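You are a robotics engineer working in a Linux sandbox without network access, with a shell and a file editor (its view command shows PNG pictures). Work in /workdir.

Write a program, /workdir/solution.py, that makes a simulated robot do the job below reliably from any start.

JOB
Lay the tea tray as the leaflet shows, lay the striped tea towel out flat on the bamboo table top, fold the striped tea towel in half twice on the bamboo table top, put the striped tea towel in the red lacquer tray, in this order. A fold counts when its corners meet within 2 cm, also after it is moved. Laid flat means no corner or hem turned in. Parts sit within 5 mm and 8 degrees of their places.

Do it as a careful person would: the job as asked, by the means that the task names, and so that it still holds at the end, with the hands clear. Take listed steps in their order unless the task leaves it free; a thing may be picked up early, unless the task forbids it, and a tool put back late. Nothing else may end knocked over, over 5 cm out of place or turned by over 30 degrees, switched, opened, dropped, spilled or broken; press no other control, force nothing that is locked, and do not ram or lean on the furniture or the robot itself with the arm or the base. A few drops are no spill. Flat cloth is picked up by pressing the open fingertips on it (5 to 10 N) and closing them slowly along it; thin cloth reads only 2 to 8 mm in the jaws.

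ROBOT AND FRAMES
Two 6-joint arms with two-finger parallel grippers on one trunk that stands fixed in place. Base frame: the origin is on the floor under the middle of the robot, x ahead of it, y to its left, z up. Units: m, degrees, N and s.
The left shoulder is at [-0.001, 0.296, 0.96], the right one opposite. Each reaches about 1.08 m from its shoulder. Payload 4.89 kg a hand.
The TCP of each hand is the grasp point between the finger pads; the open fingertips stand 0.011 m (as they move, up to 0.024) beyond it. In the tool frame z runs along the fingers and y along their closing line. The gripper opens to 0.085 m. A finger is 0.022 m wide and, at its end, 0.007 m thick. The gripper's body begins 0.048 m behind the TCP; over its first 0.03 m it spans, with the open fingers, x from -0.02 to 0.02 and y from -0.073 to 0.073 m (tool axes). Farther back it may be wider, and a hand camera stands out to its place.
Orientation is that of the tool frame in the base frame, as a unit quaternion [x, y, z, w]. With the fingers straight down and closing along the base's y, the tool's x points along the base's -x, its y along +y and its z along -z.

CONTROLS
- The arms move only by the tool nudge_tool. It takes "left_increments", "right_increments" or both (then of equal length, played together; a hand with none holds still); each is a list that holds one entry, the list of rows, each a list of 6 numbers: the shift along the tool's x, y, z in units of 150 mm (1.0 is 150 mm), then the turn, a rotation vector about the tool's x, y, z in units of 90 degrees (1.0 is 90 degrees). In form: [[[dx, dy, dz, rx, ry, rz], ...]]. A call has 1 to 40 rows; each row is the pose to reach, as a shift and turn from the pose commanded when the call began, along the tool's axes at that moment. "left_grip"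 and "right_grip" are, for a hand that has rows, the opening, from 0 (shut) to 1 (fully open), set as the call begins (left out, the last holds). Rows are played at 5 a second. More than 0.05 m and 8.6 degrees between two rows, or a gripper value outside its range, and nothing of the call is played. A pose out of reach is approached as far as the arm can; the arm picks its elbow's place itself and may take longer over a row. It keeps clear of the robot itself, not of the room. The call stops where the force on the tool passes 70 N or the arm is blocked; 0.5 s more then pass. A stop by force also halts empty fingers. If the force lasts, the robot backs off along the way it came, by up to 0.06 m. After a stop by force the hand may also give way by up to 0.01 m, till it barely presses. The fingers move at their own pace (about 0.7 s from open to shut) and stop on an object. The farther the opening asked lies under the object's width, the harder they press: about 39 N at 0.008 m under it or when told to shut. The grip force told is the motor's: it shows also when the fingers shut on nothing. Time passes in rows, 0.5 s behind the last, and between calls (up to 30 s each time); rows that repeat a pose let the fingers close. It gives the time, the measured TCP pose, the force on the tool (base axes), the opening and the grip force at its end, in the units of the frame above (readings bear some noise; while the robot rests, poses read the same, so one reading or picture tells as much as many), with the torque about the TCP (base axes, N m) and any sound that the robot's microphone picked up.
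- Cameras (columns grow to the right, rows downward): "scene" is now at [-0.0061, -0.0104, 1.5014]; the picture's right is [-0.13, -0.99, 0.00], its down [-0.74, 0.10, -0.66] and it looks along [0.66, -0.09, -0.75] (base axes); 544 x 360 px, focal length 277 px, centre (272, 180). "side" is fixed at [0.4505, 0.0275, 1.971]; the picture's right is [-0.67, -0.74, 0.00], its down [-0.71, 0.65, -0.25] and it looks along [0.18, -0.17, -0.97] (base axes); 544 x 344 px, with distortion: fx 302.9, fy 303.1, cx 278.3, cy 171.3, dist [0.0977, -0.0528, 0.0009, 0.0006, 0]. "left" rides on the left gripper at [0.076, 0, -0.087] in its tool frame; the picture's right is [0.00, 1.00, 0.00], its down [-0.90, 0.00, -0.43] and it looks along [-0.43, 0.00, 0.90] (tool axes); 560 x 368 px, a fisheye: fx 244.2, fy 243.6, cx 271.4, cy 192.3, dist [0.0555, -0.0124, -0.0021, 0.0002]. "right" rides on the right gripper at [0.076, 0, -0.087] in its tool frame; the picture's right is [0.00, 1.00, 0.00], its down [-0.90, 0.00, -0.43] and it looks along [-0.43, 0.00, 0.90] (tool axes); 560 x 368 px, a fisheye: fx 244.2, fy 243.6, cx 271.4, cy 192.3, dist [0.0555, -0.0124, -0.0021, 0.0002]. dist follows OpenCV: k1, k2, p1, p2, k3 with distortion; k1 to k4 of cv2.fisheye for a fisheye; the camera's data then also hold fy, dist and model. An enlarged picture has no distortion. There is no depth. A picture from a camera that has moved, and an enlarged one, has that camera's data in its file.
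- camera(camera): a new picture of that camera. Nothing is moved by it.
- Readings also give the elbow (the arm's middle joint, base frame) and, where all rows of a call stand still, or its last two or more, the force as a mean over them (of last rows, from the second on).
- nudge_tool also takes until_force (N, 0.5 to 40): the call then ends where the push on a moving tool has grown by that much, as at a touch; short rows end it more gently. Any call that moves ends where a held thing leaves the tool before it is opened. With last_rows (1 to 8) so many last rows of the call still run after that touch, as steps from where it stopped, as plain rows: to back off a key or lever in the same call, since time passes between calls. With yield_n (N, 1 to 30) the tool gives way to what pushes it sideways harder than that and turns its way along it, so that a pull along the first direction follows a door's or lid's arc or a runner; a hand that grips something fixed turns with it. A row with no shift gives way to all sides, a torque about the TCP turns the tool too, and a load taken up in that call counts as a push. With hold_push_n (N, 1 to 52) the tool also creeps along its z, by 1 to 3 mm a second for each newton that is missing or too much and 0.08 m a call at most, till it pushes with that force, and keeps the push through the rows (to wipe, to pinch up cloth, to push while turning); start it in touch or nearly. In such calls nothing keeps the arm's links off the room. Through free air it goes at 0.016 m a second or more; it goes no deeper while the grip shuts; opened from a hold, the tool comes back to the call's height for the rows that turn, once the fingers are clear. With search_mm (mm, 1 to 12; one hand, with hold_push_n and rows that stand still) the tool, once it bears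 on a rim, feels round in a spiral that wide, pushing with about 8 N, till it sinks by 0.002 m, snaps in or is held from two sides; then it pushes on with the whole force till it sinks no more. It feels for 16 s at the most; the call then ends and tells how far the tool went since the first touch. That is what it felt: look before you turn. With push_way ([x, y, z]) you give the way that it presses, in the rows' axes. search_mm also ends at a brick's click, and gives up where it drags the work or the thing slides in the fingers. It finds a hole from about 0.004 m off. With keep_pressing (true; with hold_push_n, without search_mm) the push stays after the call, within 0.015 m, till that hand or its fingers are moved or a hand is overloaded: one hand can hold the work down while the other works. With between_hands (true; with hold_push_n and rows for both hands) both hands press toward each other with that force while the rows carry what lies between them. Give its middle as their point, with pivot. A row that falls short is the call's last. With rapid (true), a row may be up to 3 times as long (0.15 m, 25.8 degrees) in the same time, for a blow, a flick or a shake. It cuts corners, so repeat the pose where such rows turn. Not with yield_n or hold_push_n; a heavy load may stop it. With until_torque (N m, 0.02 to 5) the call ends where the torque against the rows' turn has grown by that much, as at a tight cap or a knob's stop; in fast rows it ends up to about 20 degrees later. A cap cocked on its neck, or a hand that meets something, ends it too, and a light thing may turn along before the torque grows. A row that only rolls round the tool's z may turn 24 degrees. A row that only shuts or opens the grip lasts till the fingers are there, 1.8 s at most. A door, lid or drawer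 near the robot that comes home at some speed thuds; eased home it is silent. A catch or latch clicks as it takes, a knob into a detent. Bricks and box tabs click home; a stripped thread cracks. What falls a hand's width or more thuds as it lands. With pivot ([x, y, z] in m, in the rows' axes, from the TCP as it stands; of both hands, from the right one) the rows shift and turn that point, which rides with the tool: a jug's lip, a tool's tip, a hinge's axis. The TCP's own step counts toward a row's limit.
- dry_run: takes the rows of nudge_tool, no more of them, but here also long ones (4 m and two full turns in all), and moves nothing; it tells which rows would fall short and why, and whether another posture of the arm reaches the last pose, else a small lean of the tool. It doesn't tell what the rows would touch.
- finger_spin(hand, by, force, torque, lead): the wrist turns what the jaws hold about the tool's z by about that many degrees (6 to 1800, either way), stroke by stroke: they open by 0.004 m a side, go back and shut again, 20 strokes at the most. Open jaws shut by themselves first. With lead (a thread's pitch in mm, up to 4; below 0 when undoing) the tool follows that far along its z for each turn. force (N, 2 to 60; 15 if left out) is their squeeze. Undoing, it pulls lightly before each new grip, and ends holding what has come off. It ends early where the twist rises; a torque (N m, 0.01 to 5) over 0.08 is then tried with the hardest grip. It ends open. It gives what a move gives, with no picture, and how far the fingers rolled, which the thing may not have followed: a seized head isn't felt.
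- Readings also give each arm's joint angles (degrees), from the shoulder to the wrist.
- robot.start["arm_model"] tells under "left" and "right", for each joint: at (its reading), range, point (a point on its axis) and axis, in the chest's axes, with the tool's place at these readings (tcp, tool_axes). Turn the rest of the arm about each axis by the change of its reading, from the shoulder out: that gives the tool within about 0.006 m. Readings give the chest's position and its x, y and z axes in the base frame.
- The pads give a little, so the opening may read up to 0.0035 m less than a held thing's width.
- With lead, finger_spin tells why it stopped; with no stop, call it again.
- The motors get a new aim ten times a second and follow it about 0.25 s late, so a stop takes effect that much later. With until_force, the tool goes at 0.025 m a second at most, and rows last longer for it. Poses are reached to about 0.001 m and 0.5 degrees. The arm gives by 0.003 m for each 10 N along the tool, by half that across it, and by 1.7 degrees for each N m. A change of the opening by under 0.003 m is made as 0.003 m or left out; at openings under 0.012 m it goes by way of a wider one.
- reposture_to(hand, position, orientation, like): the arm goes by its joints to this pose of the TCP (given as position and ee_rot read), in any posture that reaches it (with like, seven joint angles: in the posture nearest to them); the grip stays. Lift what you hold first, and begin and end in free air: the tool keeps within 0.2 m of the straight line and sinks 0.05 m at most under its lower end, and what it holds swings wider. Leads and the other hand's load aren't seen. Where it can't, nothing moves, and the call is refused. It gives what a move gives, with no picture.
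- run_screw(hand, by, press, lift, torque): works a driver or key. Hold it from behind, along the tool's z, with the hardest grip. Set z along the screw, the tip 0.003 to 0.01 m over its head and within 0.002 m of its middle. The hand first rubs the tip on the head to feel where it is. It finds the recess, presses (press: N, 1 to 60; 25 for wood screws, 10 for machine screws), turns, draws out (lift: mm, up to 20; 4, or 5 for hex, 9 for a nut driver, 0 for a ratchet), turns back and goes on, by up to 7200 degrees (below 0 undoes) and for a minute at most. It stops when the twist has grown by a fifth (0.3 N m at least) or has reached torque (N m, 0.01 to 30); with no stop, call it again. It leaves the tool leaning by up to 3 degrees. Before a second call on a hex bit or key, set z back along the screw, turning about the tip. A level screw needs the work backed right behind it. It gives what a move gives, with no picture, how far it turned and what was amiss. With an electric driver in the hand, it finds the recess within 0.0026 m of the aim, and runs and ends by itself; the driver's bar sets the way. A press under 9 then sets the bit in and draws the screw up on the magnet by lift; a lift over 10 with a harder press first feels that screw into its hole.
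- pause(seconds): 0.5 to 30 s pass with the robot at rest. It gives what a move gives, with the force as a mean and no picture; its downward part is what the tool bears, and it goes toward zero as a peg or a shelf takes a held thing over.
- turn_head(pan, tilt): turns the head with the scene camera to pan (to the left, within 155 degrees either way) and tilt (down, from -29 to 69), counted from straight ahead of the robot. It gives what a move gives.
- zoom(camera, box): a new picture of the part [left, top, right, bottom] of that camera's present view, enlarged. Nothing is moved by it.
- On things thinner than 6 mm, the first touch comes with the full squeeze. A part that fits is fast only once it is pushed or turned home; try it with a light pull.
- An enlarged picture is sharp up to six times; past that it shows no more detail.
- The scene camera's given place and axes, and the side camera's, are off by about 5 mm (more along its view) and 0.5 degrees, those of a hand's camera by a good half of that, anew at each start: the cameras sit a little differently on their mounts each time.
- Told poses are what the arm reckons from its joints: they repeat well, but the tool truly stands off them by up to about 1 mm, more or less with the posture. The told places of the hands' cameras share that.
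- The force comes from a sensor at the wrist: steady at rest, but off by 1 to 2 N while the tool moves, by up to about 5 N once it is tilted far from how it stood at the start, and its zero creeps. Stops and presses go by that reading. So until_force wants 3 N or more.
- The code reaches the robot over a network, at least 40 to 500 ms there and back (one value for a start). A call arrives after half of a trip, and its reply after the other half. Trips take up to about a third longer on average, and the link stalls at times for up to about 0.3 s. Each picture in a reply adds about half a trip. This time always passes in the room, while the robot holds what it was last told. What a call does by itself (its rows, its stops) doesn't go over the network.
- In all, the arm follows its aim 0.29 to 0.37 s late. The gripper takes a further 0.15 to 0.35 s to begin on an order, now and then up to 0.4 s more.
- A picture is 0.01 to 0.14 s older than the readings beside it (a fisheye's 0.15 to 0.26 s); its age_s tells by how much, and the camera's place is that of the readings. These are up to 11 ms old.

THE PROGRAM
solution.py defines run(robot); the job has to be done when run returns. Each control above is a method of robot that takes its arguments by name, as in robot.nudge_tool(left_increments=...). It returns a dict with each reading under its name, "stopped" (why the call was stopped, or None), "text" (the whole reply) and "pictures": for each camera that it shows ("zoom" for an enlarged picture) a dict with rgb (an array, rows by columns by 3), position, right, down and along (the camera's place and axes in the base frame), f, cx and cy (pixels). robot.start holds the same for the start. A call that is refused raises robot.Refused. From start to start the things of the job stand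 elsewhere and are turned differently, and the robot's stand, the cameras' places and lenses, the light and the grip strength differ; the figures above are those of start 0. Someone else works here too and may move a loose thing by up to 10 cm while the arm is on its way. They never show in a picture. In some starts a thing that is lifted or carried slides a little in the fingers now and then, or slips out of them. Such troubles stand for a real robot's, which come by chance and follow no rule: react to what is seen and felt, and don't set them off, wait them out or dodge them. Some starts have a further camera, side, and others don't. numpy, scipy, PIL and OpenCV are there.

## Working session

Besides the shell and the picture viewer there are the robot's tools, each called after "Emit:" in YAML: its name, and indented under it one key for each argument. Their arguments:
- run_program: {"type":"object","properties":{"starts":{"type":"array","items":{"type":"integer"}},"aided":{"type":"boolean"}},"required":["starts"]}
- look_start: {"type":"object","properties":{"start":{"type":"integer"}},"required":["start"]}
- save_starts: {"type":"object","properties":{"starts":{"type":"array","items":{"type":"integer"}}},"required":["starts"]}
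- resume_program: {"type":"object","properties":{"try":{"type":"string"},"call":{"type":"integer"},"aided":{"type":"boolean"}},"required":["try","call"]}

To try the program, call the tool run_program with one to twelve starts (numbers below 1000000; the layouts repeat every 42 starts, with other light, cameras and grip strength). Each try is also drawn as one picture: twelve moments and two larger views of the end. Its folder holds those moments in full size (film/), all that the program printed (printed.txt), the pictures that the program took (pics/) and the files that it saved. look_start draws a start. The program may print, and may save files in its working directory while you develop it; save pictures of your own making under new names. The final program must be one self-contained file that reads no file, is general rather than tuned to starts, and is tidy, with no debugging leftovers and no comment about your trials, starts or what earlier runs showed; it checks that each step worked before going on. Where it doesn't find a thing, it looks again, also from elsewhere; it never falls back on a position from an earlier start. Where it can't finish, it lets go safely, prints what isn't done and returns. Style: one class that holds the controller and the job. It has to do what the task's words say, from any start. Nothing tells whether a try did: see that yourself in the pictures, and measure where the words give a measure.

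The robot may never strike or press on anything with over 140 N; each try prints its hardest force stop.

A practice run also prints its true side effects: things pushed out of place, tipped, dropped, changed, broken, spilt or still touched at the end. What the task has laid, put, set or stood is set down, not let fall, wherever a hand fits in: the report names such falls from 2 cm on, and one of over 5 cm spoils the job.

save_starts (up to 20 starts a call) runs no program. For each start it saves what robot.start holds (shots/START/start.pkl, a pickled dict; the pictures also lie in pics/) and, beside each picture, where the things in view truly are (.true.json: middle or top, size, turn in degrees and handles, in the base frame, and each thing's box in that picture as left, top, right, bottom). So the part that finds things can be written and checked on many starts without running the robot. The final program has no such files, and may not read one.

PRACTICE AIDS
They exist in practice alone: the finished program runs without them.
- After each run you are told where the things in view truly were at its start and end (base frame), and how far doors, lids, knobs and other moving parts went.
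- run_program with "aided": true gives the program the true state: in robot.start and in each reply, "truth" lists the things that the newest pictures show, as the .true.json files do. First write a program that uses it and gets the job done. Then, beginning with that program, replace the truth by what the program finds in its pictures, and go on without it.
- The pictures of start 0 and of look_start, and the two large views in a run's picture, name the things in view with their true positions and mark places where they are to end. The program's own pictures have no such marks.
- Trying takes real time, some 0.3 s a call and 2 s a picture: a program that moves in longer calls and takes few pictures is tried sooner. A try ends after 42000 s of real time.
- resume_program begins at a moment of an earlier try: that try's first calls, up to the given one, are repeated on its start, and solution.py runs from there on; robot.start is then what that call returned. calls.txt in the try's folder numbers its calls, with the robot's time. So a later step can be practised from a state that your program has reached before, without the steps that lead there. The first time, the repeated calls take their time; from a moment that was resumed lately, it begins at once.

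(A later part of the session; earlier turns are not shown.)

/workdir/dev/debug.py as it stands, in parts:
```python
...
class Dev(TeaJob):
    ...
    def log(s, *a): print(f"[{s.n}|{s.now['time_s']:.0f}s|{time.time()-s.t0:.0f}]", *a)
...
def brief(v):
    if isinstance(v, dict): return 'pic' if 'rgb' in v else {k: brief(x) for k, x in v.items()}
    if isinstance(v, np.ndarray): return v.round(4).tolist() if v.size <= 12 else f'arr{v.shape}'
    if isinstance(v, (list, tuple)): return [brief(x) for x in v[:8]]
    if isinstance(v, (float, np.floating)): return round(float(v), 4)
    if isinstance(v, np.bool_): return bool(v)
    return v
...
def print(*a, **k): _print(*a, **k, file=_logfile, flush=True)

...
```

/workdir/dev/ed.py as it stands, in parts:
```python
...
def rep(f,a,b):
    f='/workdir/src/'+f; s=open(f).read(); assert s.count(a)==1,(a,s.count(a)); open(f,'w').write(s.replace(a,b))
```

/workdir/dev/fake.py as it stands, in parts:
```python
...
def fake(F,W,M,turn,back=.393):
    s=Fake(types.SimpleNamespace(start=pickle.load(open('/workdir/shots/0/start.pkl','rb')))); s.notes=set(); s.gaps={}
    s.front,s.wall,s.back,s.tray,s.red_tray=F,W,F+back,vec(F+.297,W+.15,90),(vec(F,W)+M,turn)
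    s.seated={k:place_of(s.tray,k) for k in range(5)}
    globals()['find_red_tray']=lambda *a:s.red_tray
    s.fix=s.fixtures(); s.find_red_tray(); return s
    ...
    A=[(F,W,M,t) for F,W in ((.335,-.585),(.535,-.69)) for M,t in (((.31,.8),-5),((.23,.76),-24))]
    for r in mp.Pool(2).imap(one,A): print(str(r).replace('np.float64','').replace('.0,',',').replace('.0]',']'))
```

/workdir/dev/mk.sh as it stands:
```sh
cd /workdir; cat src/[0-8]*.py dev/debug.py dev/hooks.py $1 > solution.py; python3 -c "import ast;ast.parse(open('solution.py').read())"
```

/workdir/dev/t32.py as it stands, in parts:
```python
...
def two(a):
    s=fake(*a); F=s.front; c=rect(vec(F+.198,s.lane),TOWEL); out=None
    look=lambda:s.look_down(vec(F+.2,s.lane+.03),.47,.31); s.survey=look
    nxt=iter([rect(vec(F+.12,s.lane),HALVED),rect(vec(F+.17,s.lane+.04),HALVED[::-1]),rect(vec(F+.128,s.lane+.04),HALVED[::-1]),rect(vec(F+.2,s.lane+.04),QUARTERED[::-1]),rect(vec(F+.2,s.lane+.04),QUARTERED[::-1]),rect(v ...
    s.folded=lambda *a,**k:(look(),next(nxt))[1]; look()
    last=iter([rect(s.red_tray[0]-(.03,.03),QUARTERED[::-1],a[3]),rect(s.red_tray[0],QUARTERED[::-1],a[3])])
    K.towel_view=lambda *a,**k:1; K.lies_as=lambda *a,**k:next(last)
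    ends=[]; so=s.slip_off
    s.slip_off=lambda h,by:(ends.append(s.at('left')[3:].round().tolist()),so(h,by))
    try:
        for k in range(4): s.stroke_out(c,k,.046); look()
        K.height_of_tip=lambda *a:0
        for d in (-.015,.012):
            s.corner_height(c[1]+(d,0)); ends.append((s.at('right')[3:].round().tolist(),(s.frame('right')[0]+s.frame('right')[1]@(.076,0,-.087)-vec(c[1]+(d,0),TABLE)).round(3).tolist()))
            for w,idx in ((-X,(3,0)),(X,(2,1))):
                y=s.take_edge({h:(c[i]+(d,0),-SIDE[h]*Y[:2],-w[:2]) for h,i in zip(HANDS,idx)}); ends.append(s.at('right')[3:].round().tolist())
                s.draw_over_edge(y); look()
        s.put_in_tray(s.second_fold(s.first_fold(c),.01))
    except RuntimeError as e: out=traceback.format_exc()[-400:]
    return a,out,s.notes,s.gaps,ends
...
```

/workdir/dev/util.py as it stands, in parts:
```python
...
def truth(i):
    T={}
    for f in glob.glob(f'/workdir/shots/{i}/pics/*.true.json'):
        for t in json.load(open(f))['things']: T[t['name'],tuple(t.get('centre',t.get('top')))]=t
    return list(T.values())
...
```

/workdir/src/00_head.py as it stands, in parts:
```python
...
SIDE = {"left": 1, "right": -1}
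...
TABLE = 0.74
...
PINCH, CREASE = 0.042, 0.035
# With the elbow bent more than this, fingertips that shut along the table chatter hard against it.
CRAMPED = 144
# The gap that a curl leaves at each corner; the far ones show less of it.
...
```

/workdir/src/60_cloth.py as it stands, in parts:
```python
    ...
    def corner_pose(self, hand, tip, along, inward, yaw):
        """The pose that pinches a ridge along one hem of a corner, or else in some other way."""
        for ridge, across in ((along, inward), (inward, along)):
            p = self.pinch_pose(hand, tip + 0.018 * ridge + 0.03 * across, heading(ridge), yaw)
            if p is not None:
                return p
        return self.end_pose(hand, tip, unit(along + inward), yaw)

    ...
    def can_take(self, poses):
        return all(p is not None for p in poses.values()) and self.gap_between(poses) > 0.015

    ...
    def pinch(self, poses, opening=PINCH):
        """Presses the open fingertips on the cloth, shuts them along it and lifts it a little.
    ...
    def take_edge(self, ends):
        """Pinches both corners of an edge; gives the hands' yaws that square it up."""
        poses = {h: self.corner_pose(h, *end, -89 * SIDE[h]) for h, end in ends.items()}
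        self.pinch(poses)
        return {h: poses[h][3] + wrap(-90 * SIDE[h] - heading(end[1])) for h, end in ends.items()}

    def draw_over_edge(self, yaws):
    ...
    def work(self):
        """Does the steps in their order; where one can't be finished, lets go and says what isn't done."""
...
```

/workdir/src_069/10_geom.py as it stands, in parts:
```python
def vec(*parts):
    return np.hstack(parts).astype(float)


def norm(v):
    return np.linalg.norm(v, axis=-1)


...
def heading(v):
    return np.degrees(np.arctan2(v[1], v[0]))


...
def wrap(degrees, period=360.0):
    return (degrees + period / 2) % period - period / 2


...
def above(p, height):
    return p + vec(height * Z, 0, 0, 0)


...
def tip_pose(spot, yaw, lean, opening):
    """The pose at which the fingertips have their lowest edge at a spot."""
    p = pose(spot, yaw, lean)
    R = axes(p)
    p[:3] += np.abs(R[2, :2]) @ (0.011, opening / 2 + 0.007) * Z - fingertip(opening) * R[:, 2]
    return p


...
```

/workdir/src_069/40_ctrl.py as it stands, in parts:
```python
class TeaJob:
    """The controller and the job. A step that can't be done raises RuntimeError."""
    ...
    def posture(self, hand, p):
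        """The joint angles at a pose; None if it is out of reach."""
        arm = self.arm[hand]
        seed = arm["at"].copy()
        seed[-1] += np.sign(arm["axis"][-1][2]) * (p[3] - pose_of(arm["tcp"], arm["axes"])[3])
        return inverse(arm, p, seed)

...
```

```bash
cd /workdir/runs; for d in 077_start21 077_start483 078_start21 078_start483; do echo == $d; cut -c1-230 $d/log.txt | head -50; done; ls -t ../dev | head -20
```

```text
== 077_start21
[2|5s|2] POSE [ 0.3812 -0.3434  0.7665 18.1693  9.5014  3.1183]
[2|5s|2] hover [-0.1 -0.9 30. ] [-0.   0.1  0.2] [-0.2, 0.3, 0.1] [-15.3, 1.6, 0.0, 156.9, 166.9, 84.4, -33.1] 0.0418
[3|7s|3] down [-0.4  0.4  1.8] [0.2 0.1 0.2] [0.6, -0.8, -0.4] [-15.0, 11.1, 0.0, 158.0, 177.5, 84.4, -33.0] 0.0415
[4|9s|4] press [ 1.   0.7 -2.4] [ 0.2 -0.   0. ] [-1.0, -0.6, 7.9] [-14.8, 12.8, 0.0, 157.9, 179.1, 84.5, -32.8] 0.0418
[5|11s|5] STOP stopped in row 1 (right hand): the force on the tool passed its limit at 93 N (the readings are from after the stop); the commanded pose is now the measured one
[5|11s|5] shut [0.8 0.  1.5] [ 0.2 -0.3 -0.2] [3.4, -1.1, 4.7] [-14.7, 11.1, 0.0, 157.5, 176.7, 84.8, -32.8] 0.0
[6|13s|6] lift [ 0.6  0.3 48.3] [ 0.2 -0.5 -0.3] [0.2, -0.2, -0.6] [-14.5, -3.6, 0.0, 155.1, 159.5, 85.0, -32.5] 0.0
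[7|16s|7] POSE [ 0.3701 -0.3407  0.7665 51.366   6.2434  7.8115]
[7|16s|7] hover [ 0.1 -0.2 30.3] [0. 0. 0.] [0.7, -0.5, -0.2] [-18.6, -1.4, 0.0, 156.5, 158.6, 80.5, -69.7] 0.0418
[8|17s|8] down [ 0.1 -0.1  2.3] [0. 0. 0.] [-0.2, -0.8, 0.4] [-18.6, 7.9, 0.0, 157.9, 169.3, 80.5, -69.7] 0.0418
[9|19s|9] press [ 0.6  1.  -2.8] [ 0.  -0.1 -0. ] [-1.5, 0.5, 6.2] [-18.3, 9.7, 0.0, 158.0, 171.2, 80.6, -69.4] 0.0418
[10|21s|10] STOP stopped in row 1 (right hand): the held thing left the tool; the commanded pose is now the measured one
[10|21s|10] shut [ 0.4  1.2 -0.8] [ 0.  -0.4 -0.3] [-1.1, -0.7, 0.4] [-17.8, 8.9, 0.0, 157.5, 169.7, 81.1, -69.0] 0.0
[11|23s|11] lift [ 0.6  1.3 49.1] [ 0.  -0.2 -0.3] [-0.3, -0.2, -0.5] [-17.8, -6.5, 0.0, 155.0, 152.0, 81.1, -68.9] 0.0
[12|26s|12] POSE [ 0.375  -0.33    0.7649 90.      0.      0.    ]
[12|26s|12] hover [ 0.3 -0.4 29.6] [ 0.  -0.1 -0.2] [-0.2, -0.1, 0.0] [-8.1, 2.6, 0.0, 150.0, 152.6, 90.2, -98.1] 0.0415
[13|28s|13] down [-0.3  0.2  2. ] [0.  0.1 0.2] [0.1, -0.7, 0.4] [-8.4, 9.5, 0.0, 151.5, 161.1, 89.7, -98.4] 0.0415
[14|30s|14] press [ 0.   0.2 -2.5] [0.  0.1 0.1] [-1.4, -0.1, 7.4] [-8.3, 10.7, 0.0, 151.5, 162.3, 89.9, -98.3] 0.0418
[15|32s|15] STOP stopped in row 1 (right hand): the force on the tool passed its limit at 180 N (the readings are from after the stop); the commanded pose is now the measured one
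[15|32s|15] shut [0.3 0.1 1.7] [ 0.2 -0.2 -0. ] [2.6, -0.4, 3.8] [-8.1, 9.6, 0.0, 151.2, 160.7, 90.0, -98.2] 0.0
[16|34s|16] lift [-0.2  0.2 48.5] [ 0.  -0.2  0. ] [-0.4, -0.3, -0.1] [-8.1, -1.8, 0.0, 148.9, 146.8, 90.0, -98.2] 0.0
[17|36s|17] POSE [ 0.36   -0.33    0.7649 80.      0.      0.    ]
[17|36s|17] hover [-0.2  0.8 30.2] [0. 0. 0.] [-0.3, -0.5, -0.1] [-8.5, 0.3, 0.0, 152.3, 152.6, 90.0, -88.6] 0.0415
[18|37s|18] down [ 0.7 -0.8  2.4] [ 0.   0.1 -0.1] [-0.7, 0.4, 0.0] [-8.8, 7.9, 0.0, 153.5, 161.5, 90.0, -88.8] 0.0415
[19|39s|19] press [ 0.7 -0.6 -2.9] [0. 0. 0.] [-2.0, -0.3, 10.0] [-8.8, 9.4, 0.0, 153.6, 163.1, 90.0, -88.8] 0.0418
[20|42s|21] STOP stopped in row 2 (right hand): the force on the tool passed its limit at 81 N (the readings are from after the stop); the commanded pose is now the measured one
[20|42s|21] shut [ 0.8 -0.3 -0.9] [0. 0. 0.] [-1.2, -0.2, 4.3] [-8.6, 8.9, 0.0, 153.5, 162.4, 90.0, -88.7] 0.0
[21|44s|22] lift [ 0.5 -0.1 49.3] [ 0.   0.1 -0.1] [-0.4, -0.4, -0.1] [-8.6, -4.3, 0.0, 151.0, 146.8, 90.0, -88.7] 0.0
[22|46s|23] POSE [ 0.3701 -0.3407  0.7665 51.366   6.2434  7.8115]
[22|46s|23] hover [ 0.1 -0.2 29.9] [ 0.3 -0.1  0. ] [0.3, -0.2, 0.0] [-18.5, -1.1, 0.0, 156.5, 158.7, 80.7, -69.9] 0.0415
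[23|48s|24] down [ 0.1 -0.2  2. ] [-0.2 -0.  -0.1] [0.2, -0.4, 0.2] [-18.4, 8.0, 0.0, 157.8, 169.3, 80.7, -69.3] 0.0415
[24|50s|25] press [ 0.9  0.5 -2.5] [-0.2 -0.1 -0.2] [-0.7, -0.6, 7.4] [-18.1, 9.7, 0.0, 157.8, 171.1, 80.8, -69.0] 0.0418
[25|52s|26] STOP stopped in row 1 (right hand): the force on the tool passed its limit at 194 N (the readings are from after the stop); the commanded pose is now the measured one
[25|52s|26] shut [ 1.1 -0.5  3.1] [-0.1 -0.3 -0.4] [4.7, -1.4, 6.6] [-18.0, 7.6, 0.0, 157.5, 168.4, 81.1, -69.1] 0.0
[26|54s|27] lift [ 0.8  0.1 48.7] [-0.1 -0.4 -0.4] [0.2, -0.1, -0.3] [-18.0, -6.4, 0.0, 154.9, 151.8, 81.1, -69.0] 0.0
[27|56s|28] POSE [ 0.385  -0.33    0.7649 60.      0.      0.    ]
[27|56s|28] hover [-0.5  0.3 29.8] [0.1 0.1 0.1] [-0.4, -0.2, 0.4] [-8.0, 3.7, 0.0, 148.7, 152.4, 89.9, -68.1] 0.0415
[28|58s|28] down [0.4 0.1 2. ] [0.1 0.1 0.1] [-0.7, -0.5, 0.6] [-8.1, 10.5, 0.0, 149.8, 160.2, 89.9, -68.2] 0.0415
[29|60s|29] press [ 0.9 -0.2 -2.4] [0.1 0.1 0.1] [-2.3, 0.6, 6.5] [-8.0, 11.7, 0.0, 149.9, 161.6, 89.9, -68.1] 0.0418
[30|62s|30] STOP stopped in row 2 (right hand): the force on the tool passed its limit at 107 N (the readings are from after the stop); the commanded pose is now the measured one
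[30|62s|30] shut [ 0.8  0.1 -0.6] [ 0.1 -0.4  0.2] [1.0, -0.2, 1.1] [-8.0, 11.2, 0.0, 149.6, 160.4, 89.9, -68.2] 0.0
[31|64s|31] lift [ 0.2 -0.4 49.2] [ 0.1 -0.4  0.2] [0.1, 0.4, 0.3] [-8.1, -0.4, 0.0, 147.3, 146.5, 89.8, -68.2] 0.0
[32|68s|33] POSE [  0.385   -0.3      0.7649 -45.       0.       0.    ]
[32|68s|33] hover [ 0.5  0.5 29.9] [-0.   0.1 -0. ] [-0.2, 0.3, 0.8] [-2.3, 5.0, 0.0, 147.2, 152.2, 90.1, 42.7] 0.0415
[33|70s|34] down [-0.1 -0.2  2.2] [-0.   0.1 -0. ] [-0.2, -0.2, 0.0] [-2.4, 11.3, 0.0, 148.4, 159.8, 90.1, 42.6] 0.0415
[34|72s|35] press [-0.2 -0.2 -2.5] [-0.   0.1 -0. ] [-1.9, -0.5, 7.6] [-2.4, 12.5, 0.0, 148.5, 161.0, 90.1, 42.6] 0.0418
[35|73s|36] STOP stopped in row 1 (right hand): the held thing left the tool; the commanded pose is now the measured one
[35|73s|36] shut [ 0.1  0.5 -0.6] [-0.  0.  0.] [-0.2, -0.2, -0.6] [-2.4, 12.0, 0.0, 148.5, 160.5, 90.0, 42.7] 0.0
[36|75s|37] lift [ 0.1  0.5 49.3] [-0.   0.1 -0. ] [0.1, -0.4, -0.1] [-2.4, 0.8, 0.0, 146.2, 147.1, 90.0, 42.7] 0.0
== 077_start483
[2|6s|3] POSE [ 0.3812 -0.3434  0.7665 18.1693  9.5014  3.1183]
[2|6s|3] hover [-0.9 -0.2 30.1] [-0.2 -0.2 -0.1] [-0.7, 0.0, 0.2] [-15.0, 1.5, 0.0, 156.8, 166.5, 84.7, -32.6] 0.042
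[3|7s|3] down [ 0.  -0.2  2.1] [ 0.3  0.1 -0.2] [-0.3, 0.0, 0.3] [-15.0, 11.2, 0.0, 158.0, 177.7, 84.6, -33.1] 0.042
[4|9s|4] press [ 1.4  0.3 -2.5] [ 0.3  0.1 -0.2] [-1.3, 0.2, 7.3] [-14.8, 12.8, 0.0, 157.9, 179.2, 84.6, -32.9] 0.042
[5|11s|5] STOP stopped in row 1 (right hand): the force on the tool passed its limit at 141 N (the readings are from after the stop); the commanded pose is now the measured one
[5|11s|5] shut [-0.1 -0.1 -0.2] [ 0.3 -0.7 -0.1] [-1.9, 0.5, -1.3] [-14.7, 11.5, 0.0, 157.5, 176.8, 84.9, -32.9] 0.0
[6|12s|6] STOP stopped in row 1 (right hand): the force on the tool passed its limit at 96 N (the readings are from after the stop); the commanded pose is now the measured one
[6|12s|6] SHORT right [0.3811, -0.3435, 0.8163, 18.4711, 8.7987, 3.0575] [0.3826, -0.3437, 0.7659, 18.6031, 9.178, 2.8988] [] [-15.  12. 158. 178.  85. -33.]
[6|12s|6] lift [ 1.4 -0.3 -0.6] [ 0.4 -0.3 -0.2] [-2.2, 0.5, 15.8] [-14.7, 12.0, 0.0, 157.5, 177.7, 84.9, -32.9] 0.0
[7|15s|7] POSE [ 0.3701 -0.3407  0.7665 51.366   6.2434  7.8115]
[7|15s|7] hover [-0.3  0.1 30. ] [-0.2 -0.1 -0. ] [-0.5, -0.5, 0.8] [-18.4, -1.3, 0.0, 156.5, 158.6, 80.7, -69.3] 0.0416
[8|16s|8] down [0.  0.1 1.6] [ 0.3  0.1 -0.1] [-0.3, 0.0, 0.6] [-18.5, 8.1, 0.0, 158.0, 169.7, 80.6, -69.9] 0.0416
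[9|18s|9] press [ 1.2  0.9 -2.2] [ 0.3  0.1 -0.1] [-1.3, 0.1, 7.8] [-18.2, 9.7, 0.0, 157.9, 171.2, 80.7, -69.6] 0.042
[10|20s|10] STOP stopped in row 1 (right hand): the force on the tool passed its limit at 144 N (the readings are from after the stop); the commanded pose is now the measured one
[10|20s|10] shut [ 1.1  0.1 -0.5] [ 0.3 -0.2 -0.2] [-0.1, 0.3, -0.6] [-18.1, 8.9, 0.0, 157.7, 170.0, 80.9, -69.6] 0.0
[11|22s|10] lift [ 1.   0.  48.9] [ 0.3  0.  -0.2] [-0.5, -0.1, -1.0] [-18.2, -6.6, 0.0, 155.2, 152.3, 80.8, -69.7] 0.0
[12|24s|12] POSE [ 0.375  -0.33    0.7649 90.      0.      0.    ]
[12|24s|12] hover [ 0.1  0.7 30.4] [ 0.2  0.  -0.2] [0.0, -0.1, 0.8] [-8.0, 2.4, 0.0, 150.0, 152.4, 90.1, -98.1] 0.0424
[13|26s|12] down [ 0.  -0.4  2.1] [ 0.2  0.  -0.2] [-0.4, 0.3, 0.2] [-8.1, 9.6, 0.0, 151.3, 160.9, 90.1, -98.3] 0.0424
[14|28s|13] press [ 0.  -0.3 -2.5] [ 0.2  0.1 -0.2] [-0.9, 0.0, 8.1] [-8.1, 10.7, 0.0, 151.4, 162.2, 90.1, -98.2] 0.0424
[15|30s|14] STOP stopped in row 1 (right hand): the force on the tool passed its limit at 180 N (the readings are from after the stop); the commanded pose is now the measured one
[15|30s|14] shut [0.1 0.2 0.7] [ 0.1  0.2 -0.1] [1.6, 0.0, 2.6] [-8.1, 10.0, 0.0, 151.4, 161.5, 90.1, -98.2] 0.0
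[16|30s|15] STOP stopped in row 1 (right hand): the force on the tool passed its limit at 95 N (the readings are from after the stop); the commanded pose is now the measured one
[16|30s|15] SHORT right [0.3751, -0.3298, 0.8156, 90.081, 0.243, -0.0808] [0.3747, -0.3299, 0.7642, 90.081, 0.0001, -0.162] [] [ -8.  10. 151. 162.  90. -98.]
[16|30s|15] lift [-0.3  0.1 -0.7] [ 0.1  0.  -0.2] [-11.6, 1.4, 41.4] [-8.1, 10.3, 0.0, 151.4, 161.6, 90.1, -98.2] 0.0
[17|31s|15] STOP stopped in row 1 (right hand): the force on the tool passed its limit at 93 N (the readings are from after the stop); the commanded pose is now the measured one
[17|31s|15] SHORT right [0.36, -0.33, 0.7949, 80.0, 0.0, 0.0] [0.375, -0.33, 0.7644, 90.081, -0.0809, -0.081] [] [ -8.  10. 151. 162.  90. -98.]
Traceback (most recent call last):
  File "solution.py", line 1899, in run
    s.hover({'right':p},PINCH); s.log('POSE',p); st('hover')
    ~~~~~~~^^^^^^^^^^^^^^^^^^^
  File "solution.py", line 1316, in hover
    self.travel({h: above(p, 0.03) for h, p in poses.items()}, TABLE + 0.1, grip=opening)
    ~~~~~~~~~~~^^^^^^^^^^^^^^^^^^^^^^^^^^^^^^^^^^^^^^^^^^^^^^^^^^^^^^^^^^^^^^^^^^^^^^^^^^
  File "solution.py", line 949, in travel
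    raise RuntimeError(f"a hand was stopped on its way ({stopped})")
RuntimeError: a hand was stopped on its way (stopped in row 1 (right hand): the force on the tool passed its limit at 93 N (the readings are from after the stop); the commanded pose is now the measured one)

== 078_start21
[2|6s|2] POSE [ 0.44   -0.27    0.7649 60.      0.      0.    ]
[4|10s|4] press [-0.1  0.5 -2.3] [-1.2, 0.0, 7.0] 0.0418 0.5
[5|12s|5] 0.038 [ 0.1  0.4 -2. ] [-1.0, -0.7, 8.4] 0.0369 0.4
[6|13s|6] 0.034 [ 0.   0.3 -1.6] [-1.4, -0.5, 6.6] 0.0332 0.1
[7|15s|7] 0.029 [-0.1  0.5 -1. ] [-1.2, -0.5, 8.3] 0.0285 1.2
[8|17s|8] 0.022 [ 0.1  0.3 -0.6] [-0.4, -1.1, 6.4] 0.0217 0.0
[9|20s|9] 0.013 [ 0.1  0.  -0.4] [-0.5, -0.9, 6.4] 0.0124 0.0
[10|21s|10] lift [-0.5  0.1 47.3] [-0.2, -0.5, -0.3] 0.0127 0.1
[11|23s|10] POSE [ 0.41   -0.3     0.7649 60.      0.      0.    ]
[13|27s|12] press [ 0.4 -0.4 -2.4] [-1.2, 0.0, 6.7] 0.0418 0.7
[14|29s|13] 0.038 [ 1.1 -0.6 -1.9] [1.0, -1.0, 6.1] 0.0372 0.8
[15|30s|14] 0.034 [ 0.6 -0.4 -1.5] [-2.1, -0.7, 9.6] 0.0332 0.8
[16|32s|15] 0.029 [ 0.6 -0.4 -1.1] [-1.5, -0.1, 6.8] 0.0285 0.1
[17|39s|18] 0.022 [ 0.7 -0.6 -0.6] [-2.1, -0.4, 9.5] 0.0205 0.8
[18|40s|19] 0.013 [ 0.2 -0.4 -0.5] [0.0, -1.6, 6.5] 0.0133 0.0
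[19|42s|20] lift [ 0.  -0.5 47.1] [-0.6, -0.6, -1.2] 0.0133 0.0
[20|44s|21] POSE [ 0.385  -0.33    0.7649 60.      0.      0.    ]
[22|47s|24] press [ 0.2  0.7 -2.6] [-1.7, 0.3, 6.5] 0.0425 0.7
[23|50s|25] 0.038 [ 1.   0.5 -2. ] [0.9, -1.3, 5.9] 0.0384 0.8
[24|52s|26] 0.034 [ 0.9  0.6 -1.5] [-1.7, -0.2, 6.6] 0.0335 0.1
[25|54s|28] 0.029 [ 0.6  0.7 -1.1] [0.3, -1.1, 6.6] 0.0285 0.2
[26|55s|29] 0.022 [ 0.8  0.8 -0.6] [-2.1, 0.0, 7.1] 0.0208 0.9
[27|57s|30] 0.013 [ 1.1  0.6 -0.5] [-1.0, -0.9, 7.1] 0.0124 0.1
[28|59s|31] lift [-0.6  0.9 47.1] [-0.4, -0.1, -0.1] 0.0127 0.1
[29|61s|32] POSE [ 0.375  -0.33    0.7649 90.      0.      0.    ]
[31|65s|34] press [-0.1 -0.1 -2.7] [-1.2, 0.5, 6.9] 0.0428 0.8
[32|67s|35] 0.038 [ 0.6 -0.3 -2. ] [-1.3, 0.2, 6.9] 0.0369 0.4
[33|69s|36] 0.034 [ 0.2 -0.1 -1.6] [-1.8, 0.2, 7.1] 0.0332 1.7
[34|71s|37] 0.029 [ 1.2  0.  -1.4] [-0.1, -0.1, 9.7] 0.0295 0.2
[35|73s|38] 0.022 [ 0.8  0.2 -1. ] [0.0, -0.3, 9.8] 0.022 0.1
[36|75s|39] 0.013 [ 0.3 -0.5 -0.4] [-2.1, -3.0, 8.6] 0.0121 0.0
[37|76s|40] lift [ 0.  -0.7 47.5] [0.0, -0.1, -0.2] 0.0121 0.0
[38|80s|42] POSE [ 0.3812 -0.3434  0.7665 18.1693  9.5014  3.1183]
[40|84s|44] press [ 1.   0.5 -2.7] [-0.9, -0.4, 7.2] 0.0418 0.1
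[41|86s|45] 0.038 [ 1.   0.4 -2. ] [-0.4, 0.1, 6.9] 0.0372 0.4
[42|90s|47] 0.034 [ 0.9  0.2 -1.7] [-2.9, 0.6, 7.3] 0.0335 1.2
[43|91s|48] 0.029 [ 0.7 -0.1 -1.2] [-2.3, 0.0, 8.8] 0.0276 0.6
[44|93s|49] 0.022 [ 0.5 -0.2 -0.8] [-1.2, -0.5, 8.0] 0.0217 0.1
[45|95s|49] STOP stopped in row 3 (right hand): the force on the tool passed its limit at 70 N (the readings are from after the stop); the commanded pose is now the measured one
[45|95s|49] 0.013 [ 0.6  0.4 -0.2] [0.4, -0.4, 0.6] 0.0124 0.0
== 078_start483
[2|6s|3] POSE [ 0.44   -0.27    0.7649 60.      0.      0.    ]
[4|10s|4] press [ 0.8 -0.4 -2.3] [-1.6, -0.2, 7.1] 0.0424 1.2
[5|11s|5] 0.038 [ 1.4 -0.8 -1.9] [-1.4, -0.4, 9.4] 0.0376 1.0
[6|13s|6] 0.034 [ 1.4 -0.8 -1.4] [-0.9, 0.2, 8.4] 0.0332 2.2
[7|15s|7] 0.029 [ 1.6 -0.8 -0.7] [-1.1, -0.2, 8.0] 0.028 0.1
[8|16s|8] 0.022 [ 1.3 -0.7 -0.4] [-1.1, -0.3, 6.5] 0.022 0.1
[9|18s|9] 0.013 [ 1.3 -1.  -0.1] [-1.6, -0.4, 9.3] 0.0124 0.0
[10|20s|9] lift [ 0.3 -0.8 47. ] [0.0, -0.3, -0.3] 0.0124 0.1
[11|22s|10] POSE [ 0.41   -0.3     0.7649 60.      0.      0.    ]
[13|25s|12] press [ 0.7  0.1 -2.5] [-1.2, -0.6, 9.7] 0.0428 0.9
[14|27s|13] 0.038 [ 1.2 -0.3 -1.8] [1.0, -0.8, 6.3] 0.038 0.9
[15|29s|14] 0.034 [ 0.8 -0.1 -1.3] [0.2, -0.3, 9.2] 0.0332 1.5
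[16|31s|15] 0.029 [-0.1  0.6 -0.8] [-1.7, -0.1, 9.8] 0.0288 1.3
[17|32s|16] 0.022 [ 0.   0.5 -0.4] [-1.0, 0.0, 6.4] 0.0212 1.9
[18|34s|16] 0.013 [ 0.2  0.  -0.2] [-1.7, -0.2, 9.4] 0.0132 0.1
[19|36s|17] lift [ 0.   0.3 47.2] [-0.2, -0.1, -0.6] 0.0132 0.1
[20|37s|18] POSE [ 0.385  -0.33    0.7649 60.      0.      0.    ]
[22|41s|20] press [ 0.7  0.4 -2.4] [-1.7, 0.2, 9.3] 0.0428 1.3
[23|43s|21] 0.038 [ 1.3  0.1 -1.7] [0.2, -0.1, 9.0] 0.038 0.5
[24|44s|22] 0.034 [ 1.1  0.3 -1.2] [0.1, -0.3, 9.1] 0.0332 1.2
[25|46s|23] 0.029 [ 0.3  0.7 -0.9] [-1.9, 0.8, 8.4] 0.0292 0.6
[26|48s|24] 0.022 [ 0.6  0.5 -0.4] [-1.5, 0.5, 6.5] 0.0216 0.0
[27|50s|25] 0.013 [ 0.9  0.5 -0.2] [-1.2, 0.1, 7.7] 0.0132 0.1
[28|51s|26] lift [ 0.   0.5 47.8] [0.0, -0.3, -0.1] 0.0136 0.1
[29|54s|27] POSE [ 0.375  -0.33    0.7649 90.      0.      0.    ]
[31|57s|29] press [ 0.6  0.  -2.3] [-1.1, -0.8, 6.8] 0.0428 1.1
[32|59s|30] 0.038 [ 0.9 -0.2 -1.6] [1.8, 2.1, 6.7] 0.038 0.9
[33|61s|30] 0.034 [-0.4 -0.4 -1.2] [-0.8, -2.1, 8.0] 0.0336 1.6
[34|63s|32] 0.029 [ 0.1 -0.2 -0.9] [-0.6, -0.1, 7.8] 0.0292 0.0
[35|65s|33] 0.022 [ 0.8 -0.1 -0.4] [0.8, 2.7, 8.8] 0.0212 0.1
[36|68s|34] 0.013 [ 0.1 -0.3 -0.3] [-0.6, 0.2, 9.9] 0.0136 0.1
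[37|69s|35] lift [-0.6 -0.3 47.5] [-0.2, -0.3, -0.5] 0.014 0.1
[38|73s|36] POSE [ 0.3812 -0.3434  0.7665 18.1693  9.5014  3.1183]
[40|76s|39] press [ 0.2  0.6 -2.5] [-3.1, 0.5, 8.5] 0.0424 0.9
[41|78s|39] 0.038 [ 0.5 -0.2 -1.6] [-2.5, -2.6, 7.8] 0.0376 0.7
[42|80s|41] 0.034 [ 0.5  0.6 -0.9] [-1.5, 0.1, 7.4] 0.0328 0.4
[43|82s|42] 0.029 [ 0.4  0.5 -0.5] [-1.1, 0.1, 8.4] 0.0276 0.2
[44|83s|43] 0.022 [ 0.   0.5 -0.6] [-0.9, 0.5, 8.3] 0.0216 0.2
[45|84s|43] STOP stopped in row 2 (right hand): the force on the tool passed its limit at 80 N (the readings are from after the stop); the commanded pose is now the measured one
[45|84s|43] 0.013 [-0.1  0.3 -0.3] [0.8, -0.5, 0.8] 0.0116 0.0
t32.py
p_tmp.py
t95.py
e32.py
t94.py
t93.py
t92.py
e31.py
t91.py
e30.py
t90.py
e29.py
debug.py
blobs.py
pk.py
t86.py
t85.py
t84.py
t83.py
t82.py
```

```bash
cd /workdir/dev; cat > t96.py <<'EOF'
from fake import *
s=fake(.335,-.69,(.23,.76),-24); print('lane',s.lane)
for y in (-.42,-.38,-.34,-.3,-.26,-.22):
    print(y,[ (x,round(s.posture('right',above(tip_pose(vec(x,y,TABLE+.002),90,(0,0),PINCH),.03))[2],1)) for x in (.36,.375,.39,.405,.42,.435,.45)])
import re,ast
rows=[]
for d in sorted(glob.glob('/workdir/runs/06[5-9]_start*')+glob.glob('/workdir/runs/074_start*')):
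    L=open(d+'/log.txt').read().splitlines()
    for i,l in enumerate(L):
        if '] pinch {' in l:
            P=ast.literal_eval(re.search(r'\{.*\}',l)[0])
            nxt=[m for m in L[i+1:i+12] if re.search(r'\] (lay_flat|draw_over_edge|lay_doubled|put_towel_down)',m)]
            who=L[i+1].split()[1] if i+1<len(L) else ''
            if 'right' in P:
                j=s.posture('right',above(np.array(P['right']),.03))
                if j is not None and j[2]>141: rows.append((round(j[2],1),d[-12:],l[:12],who,nxt and nxt[0].split()[1],np.round(P['right'],3).tolist(),'STOP' if any('passed' in m for m in L[i-3:i]) else ''))
for r in sorted(rows): print(r)
EOF
python3 t96.py | sed 's/np.float64//g'; grep -h GAP ../runs/06[5-9]*/log.txt ../runs/074*/log.txt | awk '{print $3}' | sort -g | head -20 | tr '\n' ' '
```

```text
lane -0.2527656877366825
-0.42 [(0.36, (154.2)), (0.375, (151.9)), (0.39, (149.7)), (0.405, (147.4)), (0.42, (145.2)), (0.435, (142.9)), (0.45, (140.6))]
-0.38 [(0.36, (153.8)), (0.375, (151.6)), (0.39, (149.3)), (0.405, (147.1)), (0.42, (144.8)), (0.435, (142.6)), (0.45, (140.3))]
-0.34 [(0.36, (152.6)), (0.375, (150.5)), (0.39, (148.3)), (0.405, (146.1)), (0.42, (143.8)), (0.435, (141.6)), (0.45, (139.3))]
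-0.3 [(0.36, (150.8)), (0.375, (148.6)), (0.39, (146.5)), (0.405, (144.4)), (0.42, (142.2)), (0.435, (140.0)), (0.45, (137.8))]
-0.26 [(0.36, (148.2)), (0.375, (146.2)), (0.39, (144.2)), (0.405, (142.1)), (0.42, (140.0)), (0.435, (137.9)), (0.45, (135.7))]
-0.22 [(0.36, (145.1)), (0.375, (143.2)), (0.39, (141.2)), (0.405, (139.2)), (0.42, (137.2)), (0.435, (135.2)), (0.45, (133.1))]
((141.5), '068_start339', '[358|816s|21', 'take_short_edge', 'draw_over_edge', [0.463, -0.347, 0.766, 62.885, 4.558, 8.901], '')
((141.5), '069_start407', '[137|332s|66', 'take_edge', 'lay_flat', [0.423, -0.295, 0.765, 88.584, 0.0, 0.0], '')
((141.6), '069_start381', '[136|306s|60', 'take_edge', 'lay_flat', [0.426, -0.304, 0.765, 86.264, 0.0, 0.0], '')
((141.7), '/065_start87', '[202|461s|63', 'take_edge', 'lay_flat', [0.428, -0.316, 0.765, 90.682, -0.0, 0.0], '')
((141.7), '069_start391', '[149|309s|63', 'take_edge', 'lay_flat', [0.428, -0.315, 0.765, 90.074, -0.0, 0.0], '')
((141.8), '068_start349', '[237|523s|10', 'take_short_edge', 'draw_over_edge', [0.455, -0.443, 0.766, 65.04, 4.22, 9.066], '')
((141.9), '067_start323', '[273|691s|12', 'take_ends', 'lay_doubled', [0.476, -0.351, 0.766, 34.312, 8.26, 5.637], '')
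((142.4), '066_start265', '[156|329s|46', 'take_edge', 'lay_flat', [0.429, -0.337, 0.765, 94.084, -0.0, 0.0], '')
((142.8), '068_start349', '[309|699s|15', 'take_edge', 'lay_flat', [0.424, -0.328, 0.765, 86.697, 0.0, 0.0], '')
((143.3), '066_start265', '[316|740s|13', 'take_edge', 'lay_flat', [0.426, -0.352, 0.765, 92.014, -0.0, 0.0], '')
((143.4), '067_start323', '[121|288s|40', 'take_short_edge', 'draw_over_edge', [0.461, -0.345, 0.766, 44.731, 7.104, 7.038], '')
((143.4), '067_start323', '[347|899s|18', 'take_short_edge', 'draw_over_edge', [0.45, -0.346, 0.766, 63.342, 4.487, 8.937], '')
((143.7), '068_start349', '[146|304s|48', 'take_edge', 'lay_flat', [0.422, -0.345, 0.765, 92.198, -0.0, 0.0], '')
((144.6), '067_start318', '[266|586s|10', 'take_short_edge', 'draw_over_edge', [0.44, -0.323, 0.766, 62.208, 4.663, 8.846], '')
((145.2), '067_start323', '[379|990s|21', 'take_short_edge', 'draw_over_edge', [0.45, -0.312, 0.766, 26.3, 8.965, 4.431], '')
((145.9), '074_start483', '[296|686s|18', 'take_ends', 'lay_doubled', [0.442, -0.389, 0.766, 52.491, 6.089, 7.932], '')
((147.0), '066_start265', '[237|535s|96', 'take_short_edge', 'draw_over_edge', [0.427, -0.393, 0.766, 64.28, 4.34, 9.009], '')
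((147.3), '074_start483', '[266|609s|16', 'take_ends', 'lay_doubled', [0.433, -0.445, 0.766, 44.958, 7.076, 7.066], '')
((147.9), '066_start265', '[286|659s|12', 'take_ends', 'lay_doubled', [0.43, -0.325, 0.766, 42.036, 7.427, 6.696], '')
((147.9), '068_start349', '[352|800s|18', 'take_ends', 'lay_doubled', [0.428, -0.327, 0.766, 46.13, 6.93, 7.209], '')
((148.0), '074_start483', '[206|461s|11', 'take_edge', 'lay_flat', [0.396, -0.362, 0.765, 88.571, 0.0, 0.0], '')
((148.1), '066_start265', '[470|1129s|2', 'take_ends', 'lay_doubled', [0.419, -0.342, 0.766, 63.087, 4.526, 8.917], '')
((148.1), '074_start483', '[328|763s|21', 'take_edge', 'lay_flat', [0.384, -0.312, 0.765, 75.656, 0.0, 0.0], '')
((148.2), '068_start339', '[233|514s|10', 'take_short_edge', 'draw_over_edge', [0.424, -0.39, 0.766, 57.095, 5.432, 8.396], '')
((148.9), '074_start483', '[166|364s|77', 'take_edge', 'lay_flat', [0.385, -0.339, 0.765, 93.932, -0.0, 0.0], '')
((149.1), '068_start349', '[277|618s|13', 'take_ends', 'lay_doubled', [0.422, -0.33, 0.766, 43.063, 7.306, 6.828], '')
((149.4), '074_start483', '[150|322s|64', 'take_short_edge', 'draw_over_edge', [0.394, -0.483, 0.766, 63.152, 4.516, 8.922], '')
((150.4), '074_start483', '[282|643s|17', 'take_outermost', 'put_towel_down', [0.385, -0.417, 0.765, -90.0, 0.0, -0.0], 'STOP')
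((150.5), '066_start265', '[461|1102s|2', 'the', 'put_towel_down', [0.407, -0.336, 0.766, 55.813, 5.619, 8.272], '')
((153.6), '066_start273', '[146|347s|54', 'take_edge', 'lay_flat', [0.358, -0.363, 0.765, 81.915, 0.0, 0.0], '')
((156.1), '074_start483', '[235|527s|13', 'take_ends', 'put_towel_down', [0.381, -0.365, 0.766, 40.607, 7.592, 6.509], '')
0.011584060015183816 0.011853495874279986 0.012598476208659429 0.013130194746959693 0.013453382358351702 0.01359032498934767 0.01370936008268745 0.01370941959942069 0.013753095487297268 0.01402960717768428 0.014312346227160093 0.014478770577074482 0.014498684255374218 0.014590212508146112 0.014637846875002702 0.014705950470605751 0.01479497049034117 0.01485770406197644 0.014983635100322377 0.01499892413973389 
```

```bash
cd /workdir/dev; cat > p_tmp.py <<'EOF'
from ed import *
rep('00_head.py','CRAMPED = 144','CRAMPED = 147')
rep('60_cloth.py','''        poses = {h: self.corner_pose(h, *end, -89 * SIDE[h]) for h, end in ends.items()}
        self.pinch(poses)
        return {h: poses[h][3] + wrap(-90 * SIDE[h] - heading(end[1])) for h, end in ends.items()}
''','''        for order in (1, -1):
            poses = {h: self.corner_pose(h, tip, *hems[::order], -89 * SIDE[h]) for h, (tip, *hems) in ends.items()}
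            if self.can_take(poses):
                self.pinch(poses)
                return {h: poses[h][3] + wrap(-90 * SIDE[h] - heading(end[1])) for h, end in ends.items()}
        raise RuntimeError("the towel's edge lies where the hands can't get at it")
''')
EOF
python3 p_tmp.py; sed -i 's/for d in (-.015,.012):/for d in (-.025,-.012,0,.012):/' t32.py; python3 t32.py | cut -c1-900; grep -h -A3 GAP ../runs/06[5-9]*/log.txt ../runs/074*/log.txt | grep -v GAP | awk '{print $2}' | sort | uniq -c | sort -rn | head
```

```text
((0.335, -0.585, (0.15, 0.765), 0), None, set(), {('room', 'right', 'second_fold', 'scoop'): (0.004), ('room', 'left', 'second_fold', 'scoop'): (0.002), ('room', 'left', 'put_in_tray', 'scoop'): (0.012), ('room', 'left', 'put_in_tray', 'settle_in_tray'): (0.014)}, [([-65, 15, -32], [-0.082, 0.175, 0.088]), [90, 0, -10], [90, 0, 0], ([-65, 15, -32], [-0.082, 0.175, 0.088]), [90, 0, 0], [90, 0, 0], ([-65, 15, -32], [-0.082, 0.175, 0.088]), [90, 0, 0], [90, 0, 0], ([-65, 15, -32], [-0.082, 0.175, 0.088]), [90, 0, 0], [90, 0, 0], [-90, -35, -0], [-56, -29, -20]])
((0.535, -0.69, (0.3, 0.76), -19), None, set(), {('room', 'left', 'take_edge', 'pinch'): (0.0), ('room', 'right', 'second_fold', 'scoop'): (0.002), ('room', 'left', 'second_fold', 'scoop'): (0.002), ('room', 'left', 'put_in_tray', 'carry'): (0.0), ('room', 'left', 'put_in_tray', 'slip_off'): (0.0), ('room', 'left', 'put_in_tray', 'settle_in_tray'): (0.003)}, [([-65, 15, -32], [-0.082, 0.175, 0.088]), [90, 0, 0], [90, 0, 0], ([-65, 15, -32], [-0.082, 0.175, 0.088]), [90, 0, 0], [90, 0, 0], ([-65, 15, -32], [-0.082, 0.175, 0.088]), [90, 0, 0], [90, 0, 0], ([-65, 15, -32], [-0.082, 0.175, 0.088]), [90, 0, 0], [90, 0, 0], [-90, -19, -13], [-61, -7, -25]])
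((0.335, -0.69, (0.23, 0.76), -24), None, set(), {('room', 'right', 'second_fold', 'scoop'): (0.004), ('room', 'left', 'second_fold', 'scoop'): (0.002), ('room', 'left', 'put_in_tray', 'carry'): (0.005), ('room', 'left', 'put_in_tray', 'slip_off'): (0.002), ('room', 'left', 'put_in_tray', 'settle_in_tray'): (0.014)}, [([-65, 15, -32], [-0.082, 0.175, 0.088]), [-0, -20, 0], [90, 0, 0], ([-65, 15, -32], [-0.082, 0.175, 0.088]), [-0, -10, 0], [90, 0, 0], ([-65, 15, -32], [-0.082, 0.175, 0.088]), [90, -0, -30], [90, 0, 0], ([-65, 15, -32], [-0.082, 0.175, 0.088]), [90, -0, -20], [90, 0, 0], [-90, -35, -0], [-66, -32, -14]])
((0.535, -0.585, (0.15, 0.79), -5), None, set(), {('room', 'right', 'second_fold', 'scoop'): (0.002), ('room', 'left', 'second_fold', 'scoop'): (0.002), ('room', 'left', 'put_in_tray', 'settle_in_tray'): (0.014)}, [([-65, 15, -32], [-0.082, 0.175, 0.088]), [90, 0, 0], [90, 0, 0], ([-65, 15, -32], [-0.082, 0.175, 0.088]), [90, 0, 0], [90, 0, 0], ([-65, 15, -32], [-0.082, 0.175, 0.088]), [90, 0, 0], [90, 0, 0], ([-65, 15, -32], [-0.082, 0.175, 0.088]), [90, 0, 0], [90, 0, 0], [-90, -26, -5], [-47, -26, -24]])
((0.38, -0.585, (0.31, 0.8), 18), None, set(), {('room', 'right', 'second_fold', 'scoop'): (0.002), ('room', 'left', 'second_fold', 'scoop'): (0.002), ('room', 'left', 'put_in_tray', 'scoop'): (0.015), ('room', 'left', 'put_in_tray', 'carry'): (0.0), ('room', 'left', 'put_in_tray', 'slip_off'): (0.001)}, [([-65, 15, -32], [-0.082, 0.175, 0.088]), [90, 0, 0], [90, 0, 0], ([-65, 15, -32], [-0.082, 0.175, 0.088]), [90, 0, 0], [90, 0, 0], ([-65, 15, -32], [-0.082, 0.175, 0.088]), [90, 0, 0], [90, 0, 0], ([-65, 15, -32], [-0.082, 0.175, 0.088]), [90, 0, 0], [90, 0, 0], [-90, -35, -0], [-36, -20, -28]])
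((0.38, -0.64, (0.14, 0.75), 2), None, set(), {('room', 'right', 'second_fold', 'scoop'): (0.002), ('room', 'left', 'second_fold', 'scoop'): (0.002), ('room', 'left', 'put_in_tray', 'scoop'): (0.012), ('room', 'left', 'put_in_tray', 'settle_in_tray'): (0.014)}, [([-65, 15, -32], [-0.082, 0.175, 0.088]), [90, 0, 0], [90, 0, 0], ([-65, 15, -32], [-0.082, 0.175, 0.088]), [90, 0, 0], [90, 0, 0], ([-65, 15, -32], [-0.082, 0.175, 0.088]), [90, 0, 0], [90, 0, 0], ([-65, 15, -32], [-0.082, 0.175, 0.088]), [90, 0, 0], [90, 0, 0], [-90, -35, -0], [-54, -28, -20]])
((0.485, -0.64, (0.3, 0.76), -3), None, set(), {('room', 'right', 'second_fold', 'scoop'): (0.002), ('room', 'left', 'second_fold', 'scoop'): (0.002), ('room', 'left', 'put_in_tray', 'carry'): (0.0), ('room', 'left', 'put_in_tray', 'slip_off'): (0.0), ('room', 'left', 'put_in_tray', 'settle_in_tray'): (0.0)}, [([-65, 15, -32], [-0.082, 0.175, 0.088]), [90, 0, 0], [90, 0, 0], ([-65, 15, -32], [-0.082, 0.175, 0.088]), [90, 0, 0], [90, 0, 0], ([-65, 15, -32], [-0.082, 0.175, 0.088]), [90, 0, 0], [90, 0, 0], ([-65, 15, -32], [-0.082, 0.175, 0.088]), [90, 0, 0], [90, 0, 0], [-90, -31, -3], [-46, -25, -25]])
((0.535, -0.635, (0.3, 0.8), 18), None, set(), {('room', 'left', 'take_edge', 'pinch'): (0.013), ('room', 'right', 'second_fold', 'scoop'): (0.002), ('room', 'left', 'second_fold', 'scoop'): (0.002)}, [([-65, 15, -32], [-0.082, 0.175, 0.088]), [90, 0, 0], [90, 0, 0], ([-65, 15, -32], [-0.082, 0.175, 0.088]), [90, 0, 0], [90, 0, 0], ([-65, 15, -32], [-0.082, 0.175, 0.088]), [90, 0, 0], [90, 0, 0], ([-65, 15, -32], [-0.082, 0.175, 0.088]), [90, 0, 0], [90, 0, 0], [-90, -23, -9], [-27, -16, -31]])
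     26 TOWEL
     13 tips
     12 
```

```bash
cd /workdir/dev; cat t40.py; cat e25.py
```

```text
# run the real policy (with dev hooks) offline on saved surveys to catch crashes
import sys,os; os.chdir('/tmp'); sys.path.insert(0,'/workdir/dev')
import fake as K
from fake import *
exec(open('/workdir/dev/debug.py').read().replace('class Dev(TeaJob)','class Dev(Fake)').replace('def print(*a, **k): _print(*a, **k, file=_logfile, flush=True)','')+open('/workdir/dev/hooks.py').read(),K.__dict__)
K.checkpoint=lambda s:None; K.peek=lambda *a:None; K.Dev.snap=lambda *a:None; K.Dev.look=lambda *a:None
d='/workdir/runs/033_start'+sys.argv[1]; st=pickle.load(open(sorted(glob.glob(d+'/state*.pkl'))[0],'rb'))
s=K.S=K.Dev(types.SimpleNamespace(start=pickle.load(open(f'/workdir/shots/{sys.argv[1]}/start.pkl','rb')))); s.__dict__.update(st); s.notes=set(); s.gaps={}; s.fix=s.fixtures()
P=looks(d.split('/')[-1]); sv=iter([p for p in P if p['tag'] in('survey','put_in_tray')]); rt=[p for p in P if p['tag']=='find_red_tray'][0]
s.look=lambda *a: rt if s.tag=='find_red_tray' else next(sv)
try: s.put_towel_away()
except StopIteration: pass
LIMIT=5400
def closeup(s,spot):
    old,s.tag=s.tag,'close'
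    s.rest('right')
    s.travel({'left':s.leaned('left',vec(spot[0]+.056,spot[1],TABLE+.1))},TABLE+.09,grip=OPEN)
    s.look('left',vec(spot,TABLE+.008),.045); s.tag=old; s.cloth('close')
def second_fold(s,sheet,skew):
    r=TeaJob.second_fold(s,sheet,skew); closeup(s,r[2]-(.012,.012)); return r
Dev.second_fold=second_fold
def press(s,poses,force,**k):
    TeaJob.press(s,poses,force,**k); s.log('   push',force,[s.now[h+'_force'][2] for h in poses])
Dev.press=press
def run(robot):
    global S
    s=S=Dev(robot)
    try:
        s.work(); s.log('END')
        m,t=s.red_tray; closeup(s,m+rot(Z,t)[:2,:2]@(.06,.075))
    except Exception: print(traceback.format_exc())
```

```bash
cd /workdir; cat > dev/e33.py <<'EOF'
LIMIT=3000
def corner_height(s,corner):
    old,s.tag=s.tag,'height'; h=TeaJob.corner_height(s,corner); s.tag=old
    t=s.truth.get('striped tea towel')
    if not t: return h
    C=np.array(t[0]['own_corners']); c=C[norm(C[:,:2]-corner).argmin()]
    s.log('HEIGHT','seen %.1f true %.1f'%(1000*h,1000*(c[2]-TABLE)),'corner',brief(corner),'off',brief(c[:2]-corner))
    return c[2]-TABLE-.0023
Dev.corner_height=corner_height
def run(robot):
    global S
    s=S=Dev(robot)
    try:
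        s.work(); s.log('END')
    except Exception: print(traceback.format_exc())
EOF
sed -i 's/^try: s.put_towel_away()/K.Dev.corner_height=lambda *a:0\ntry: s.put_towel_away()/' dev/t40.py
python3 dev/t40.py 29 | tail -2 | cut -c1-300; cat src/*.py > solution_079.py; sh dev/mk.sh dev/e33.py
```

```text
[113|0s|13] take_outermost ['view', 45, 0.01] -> left
[113|0s|13] put_towel_down [] -> None
```

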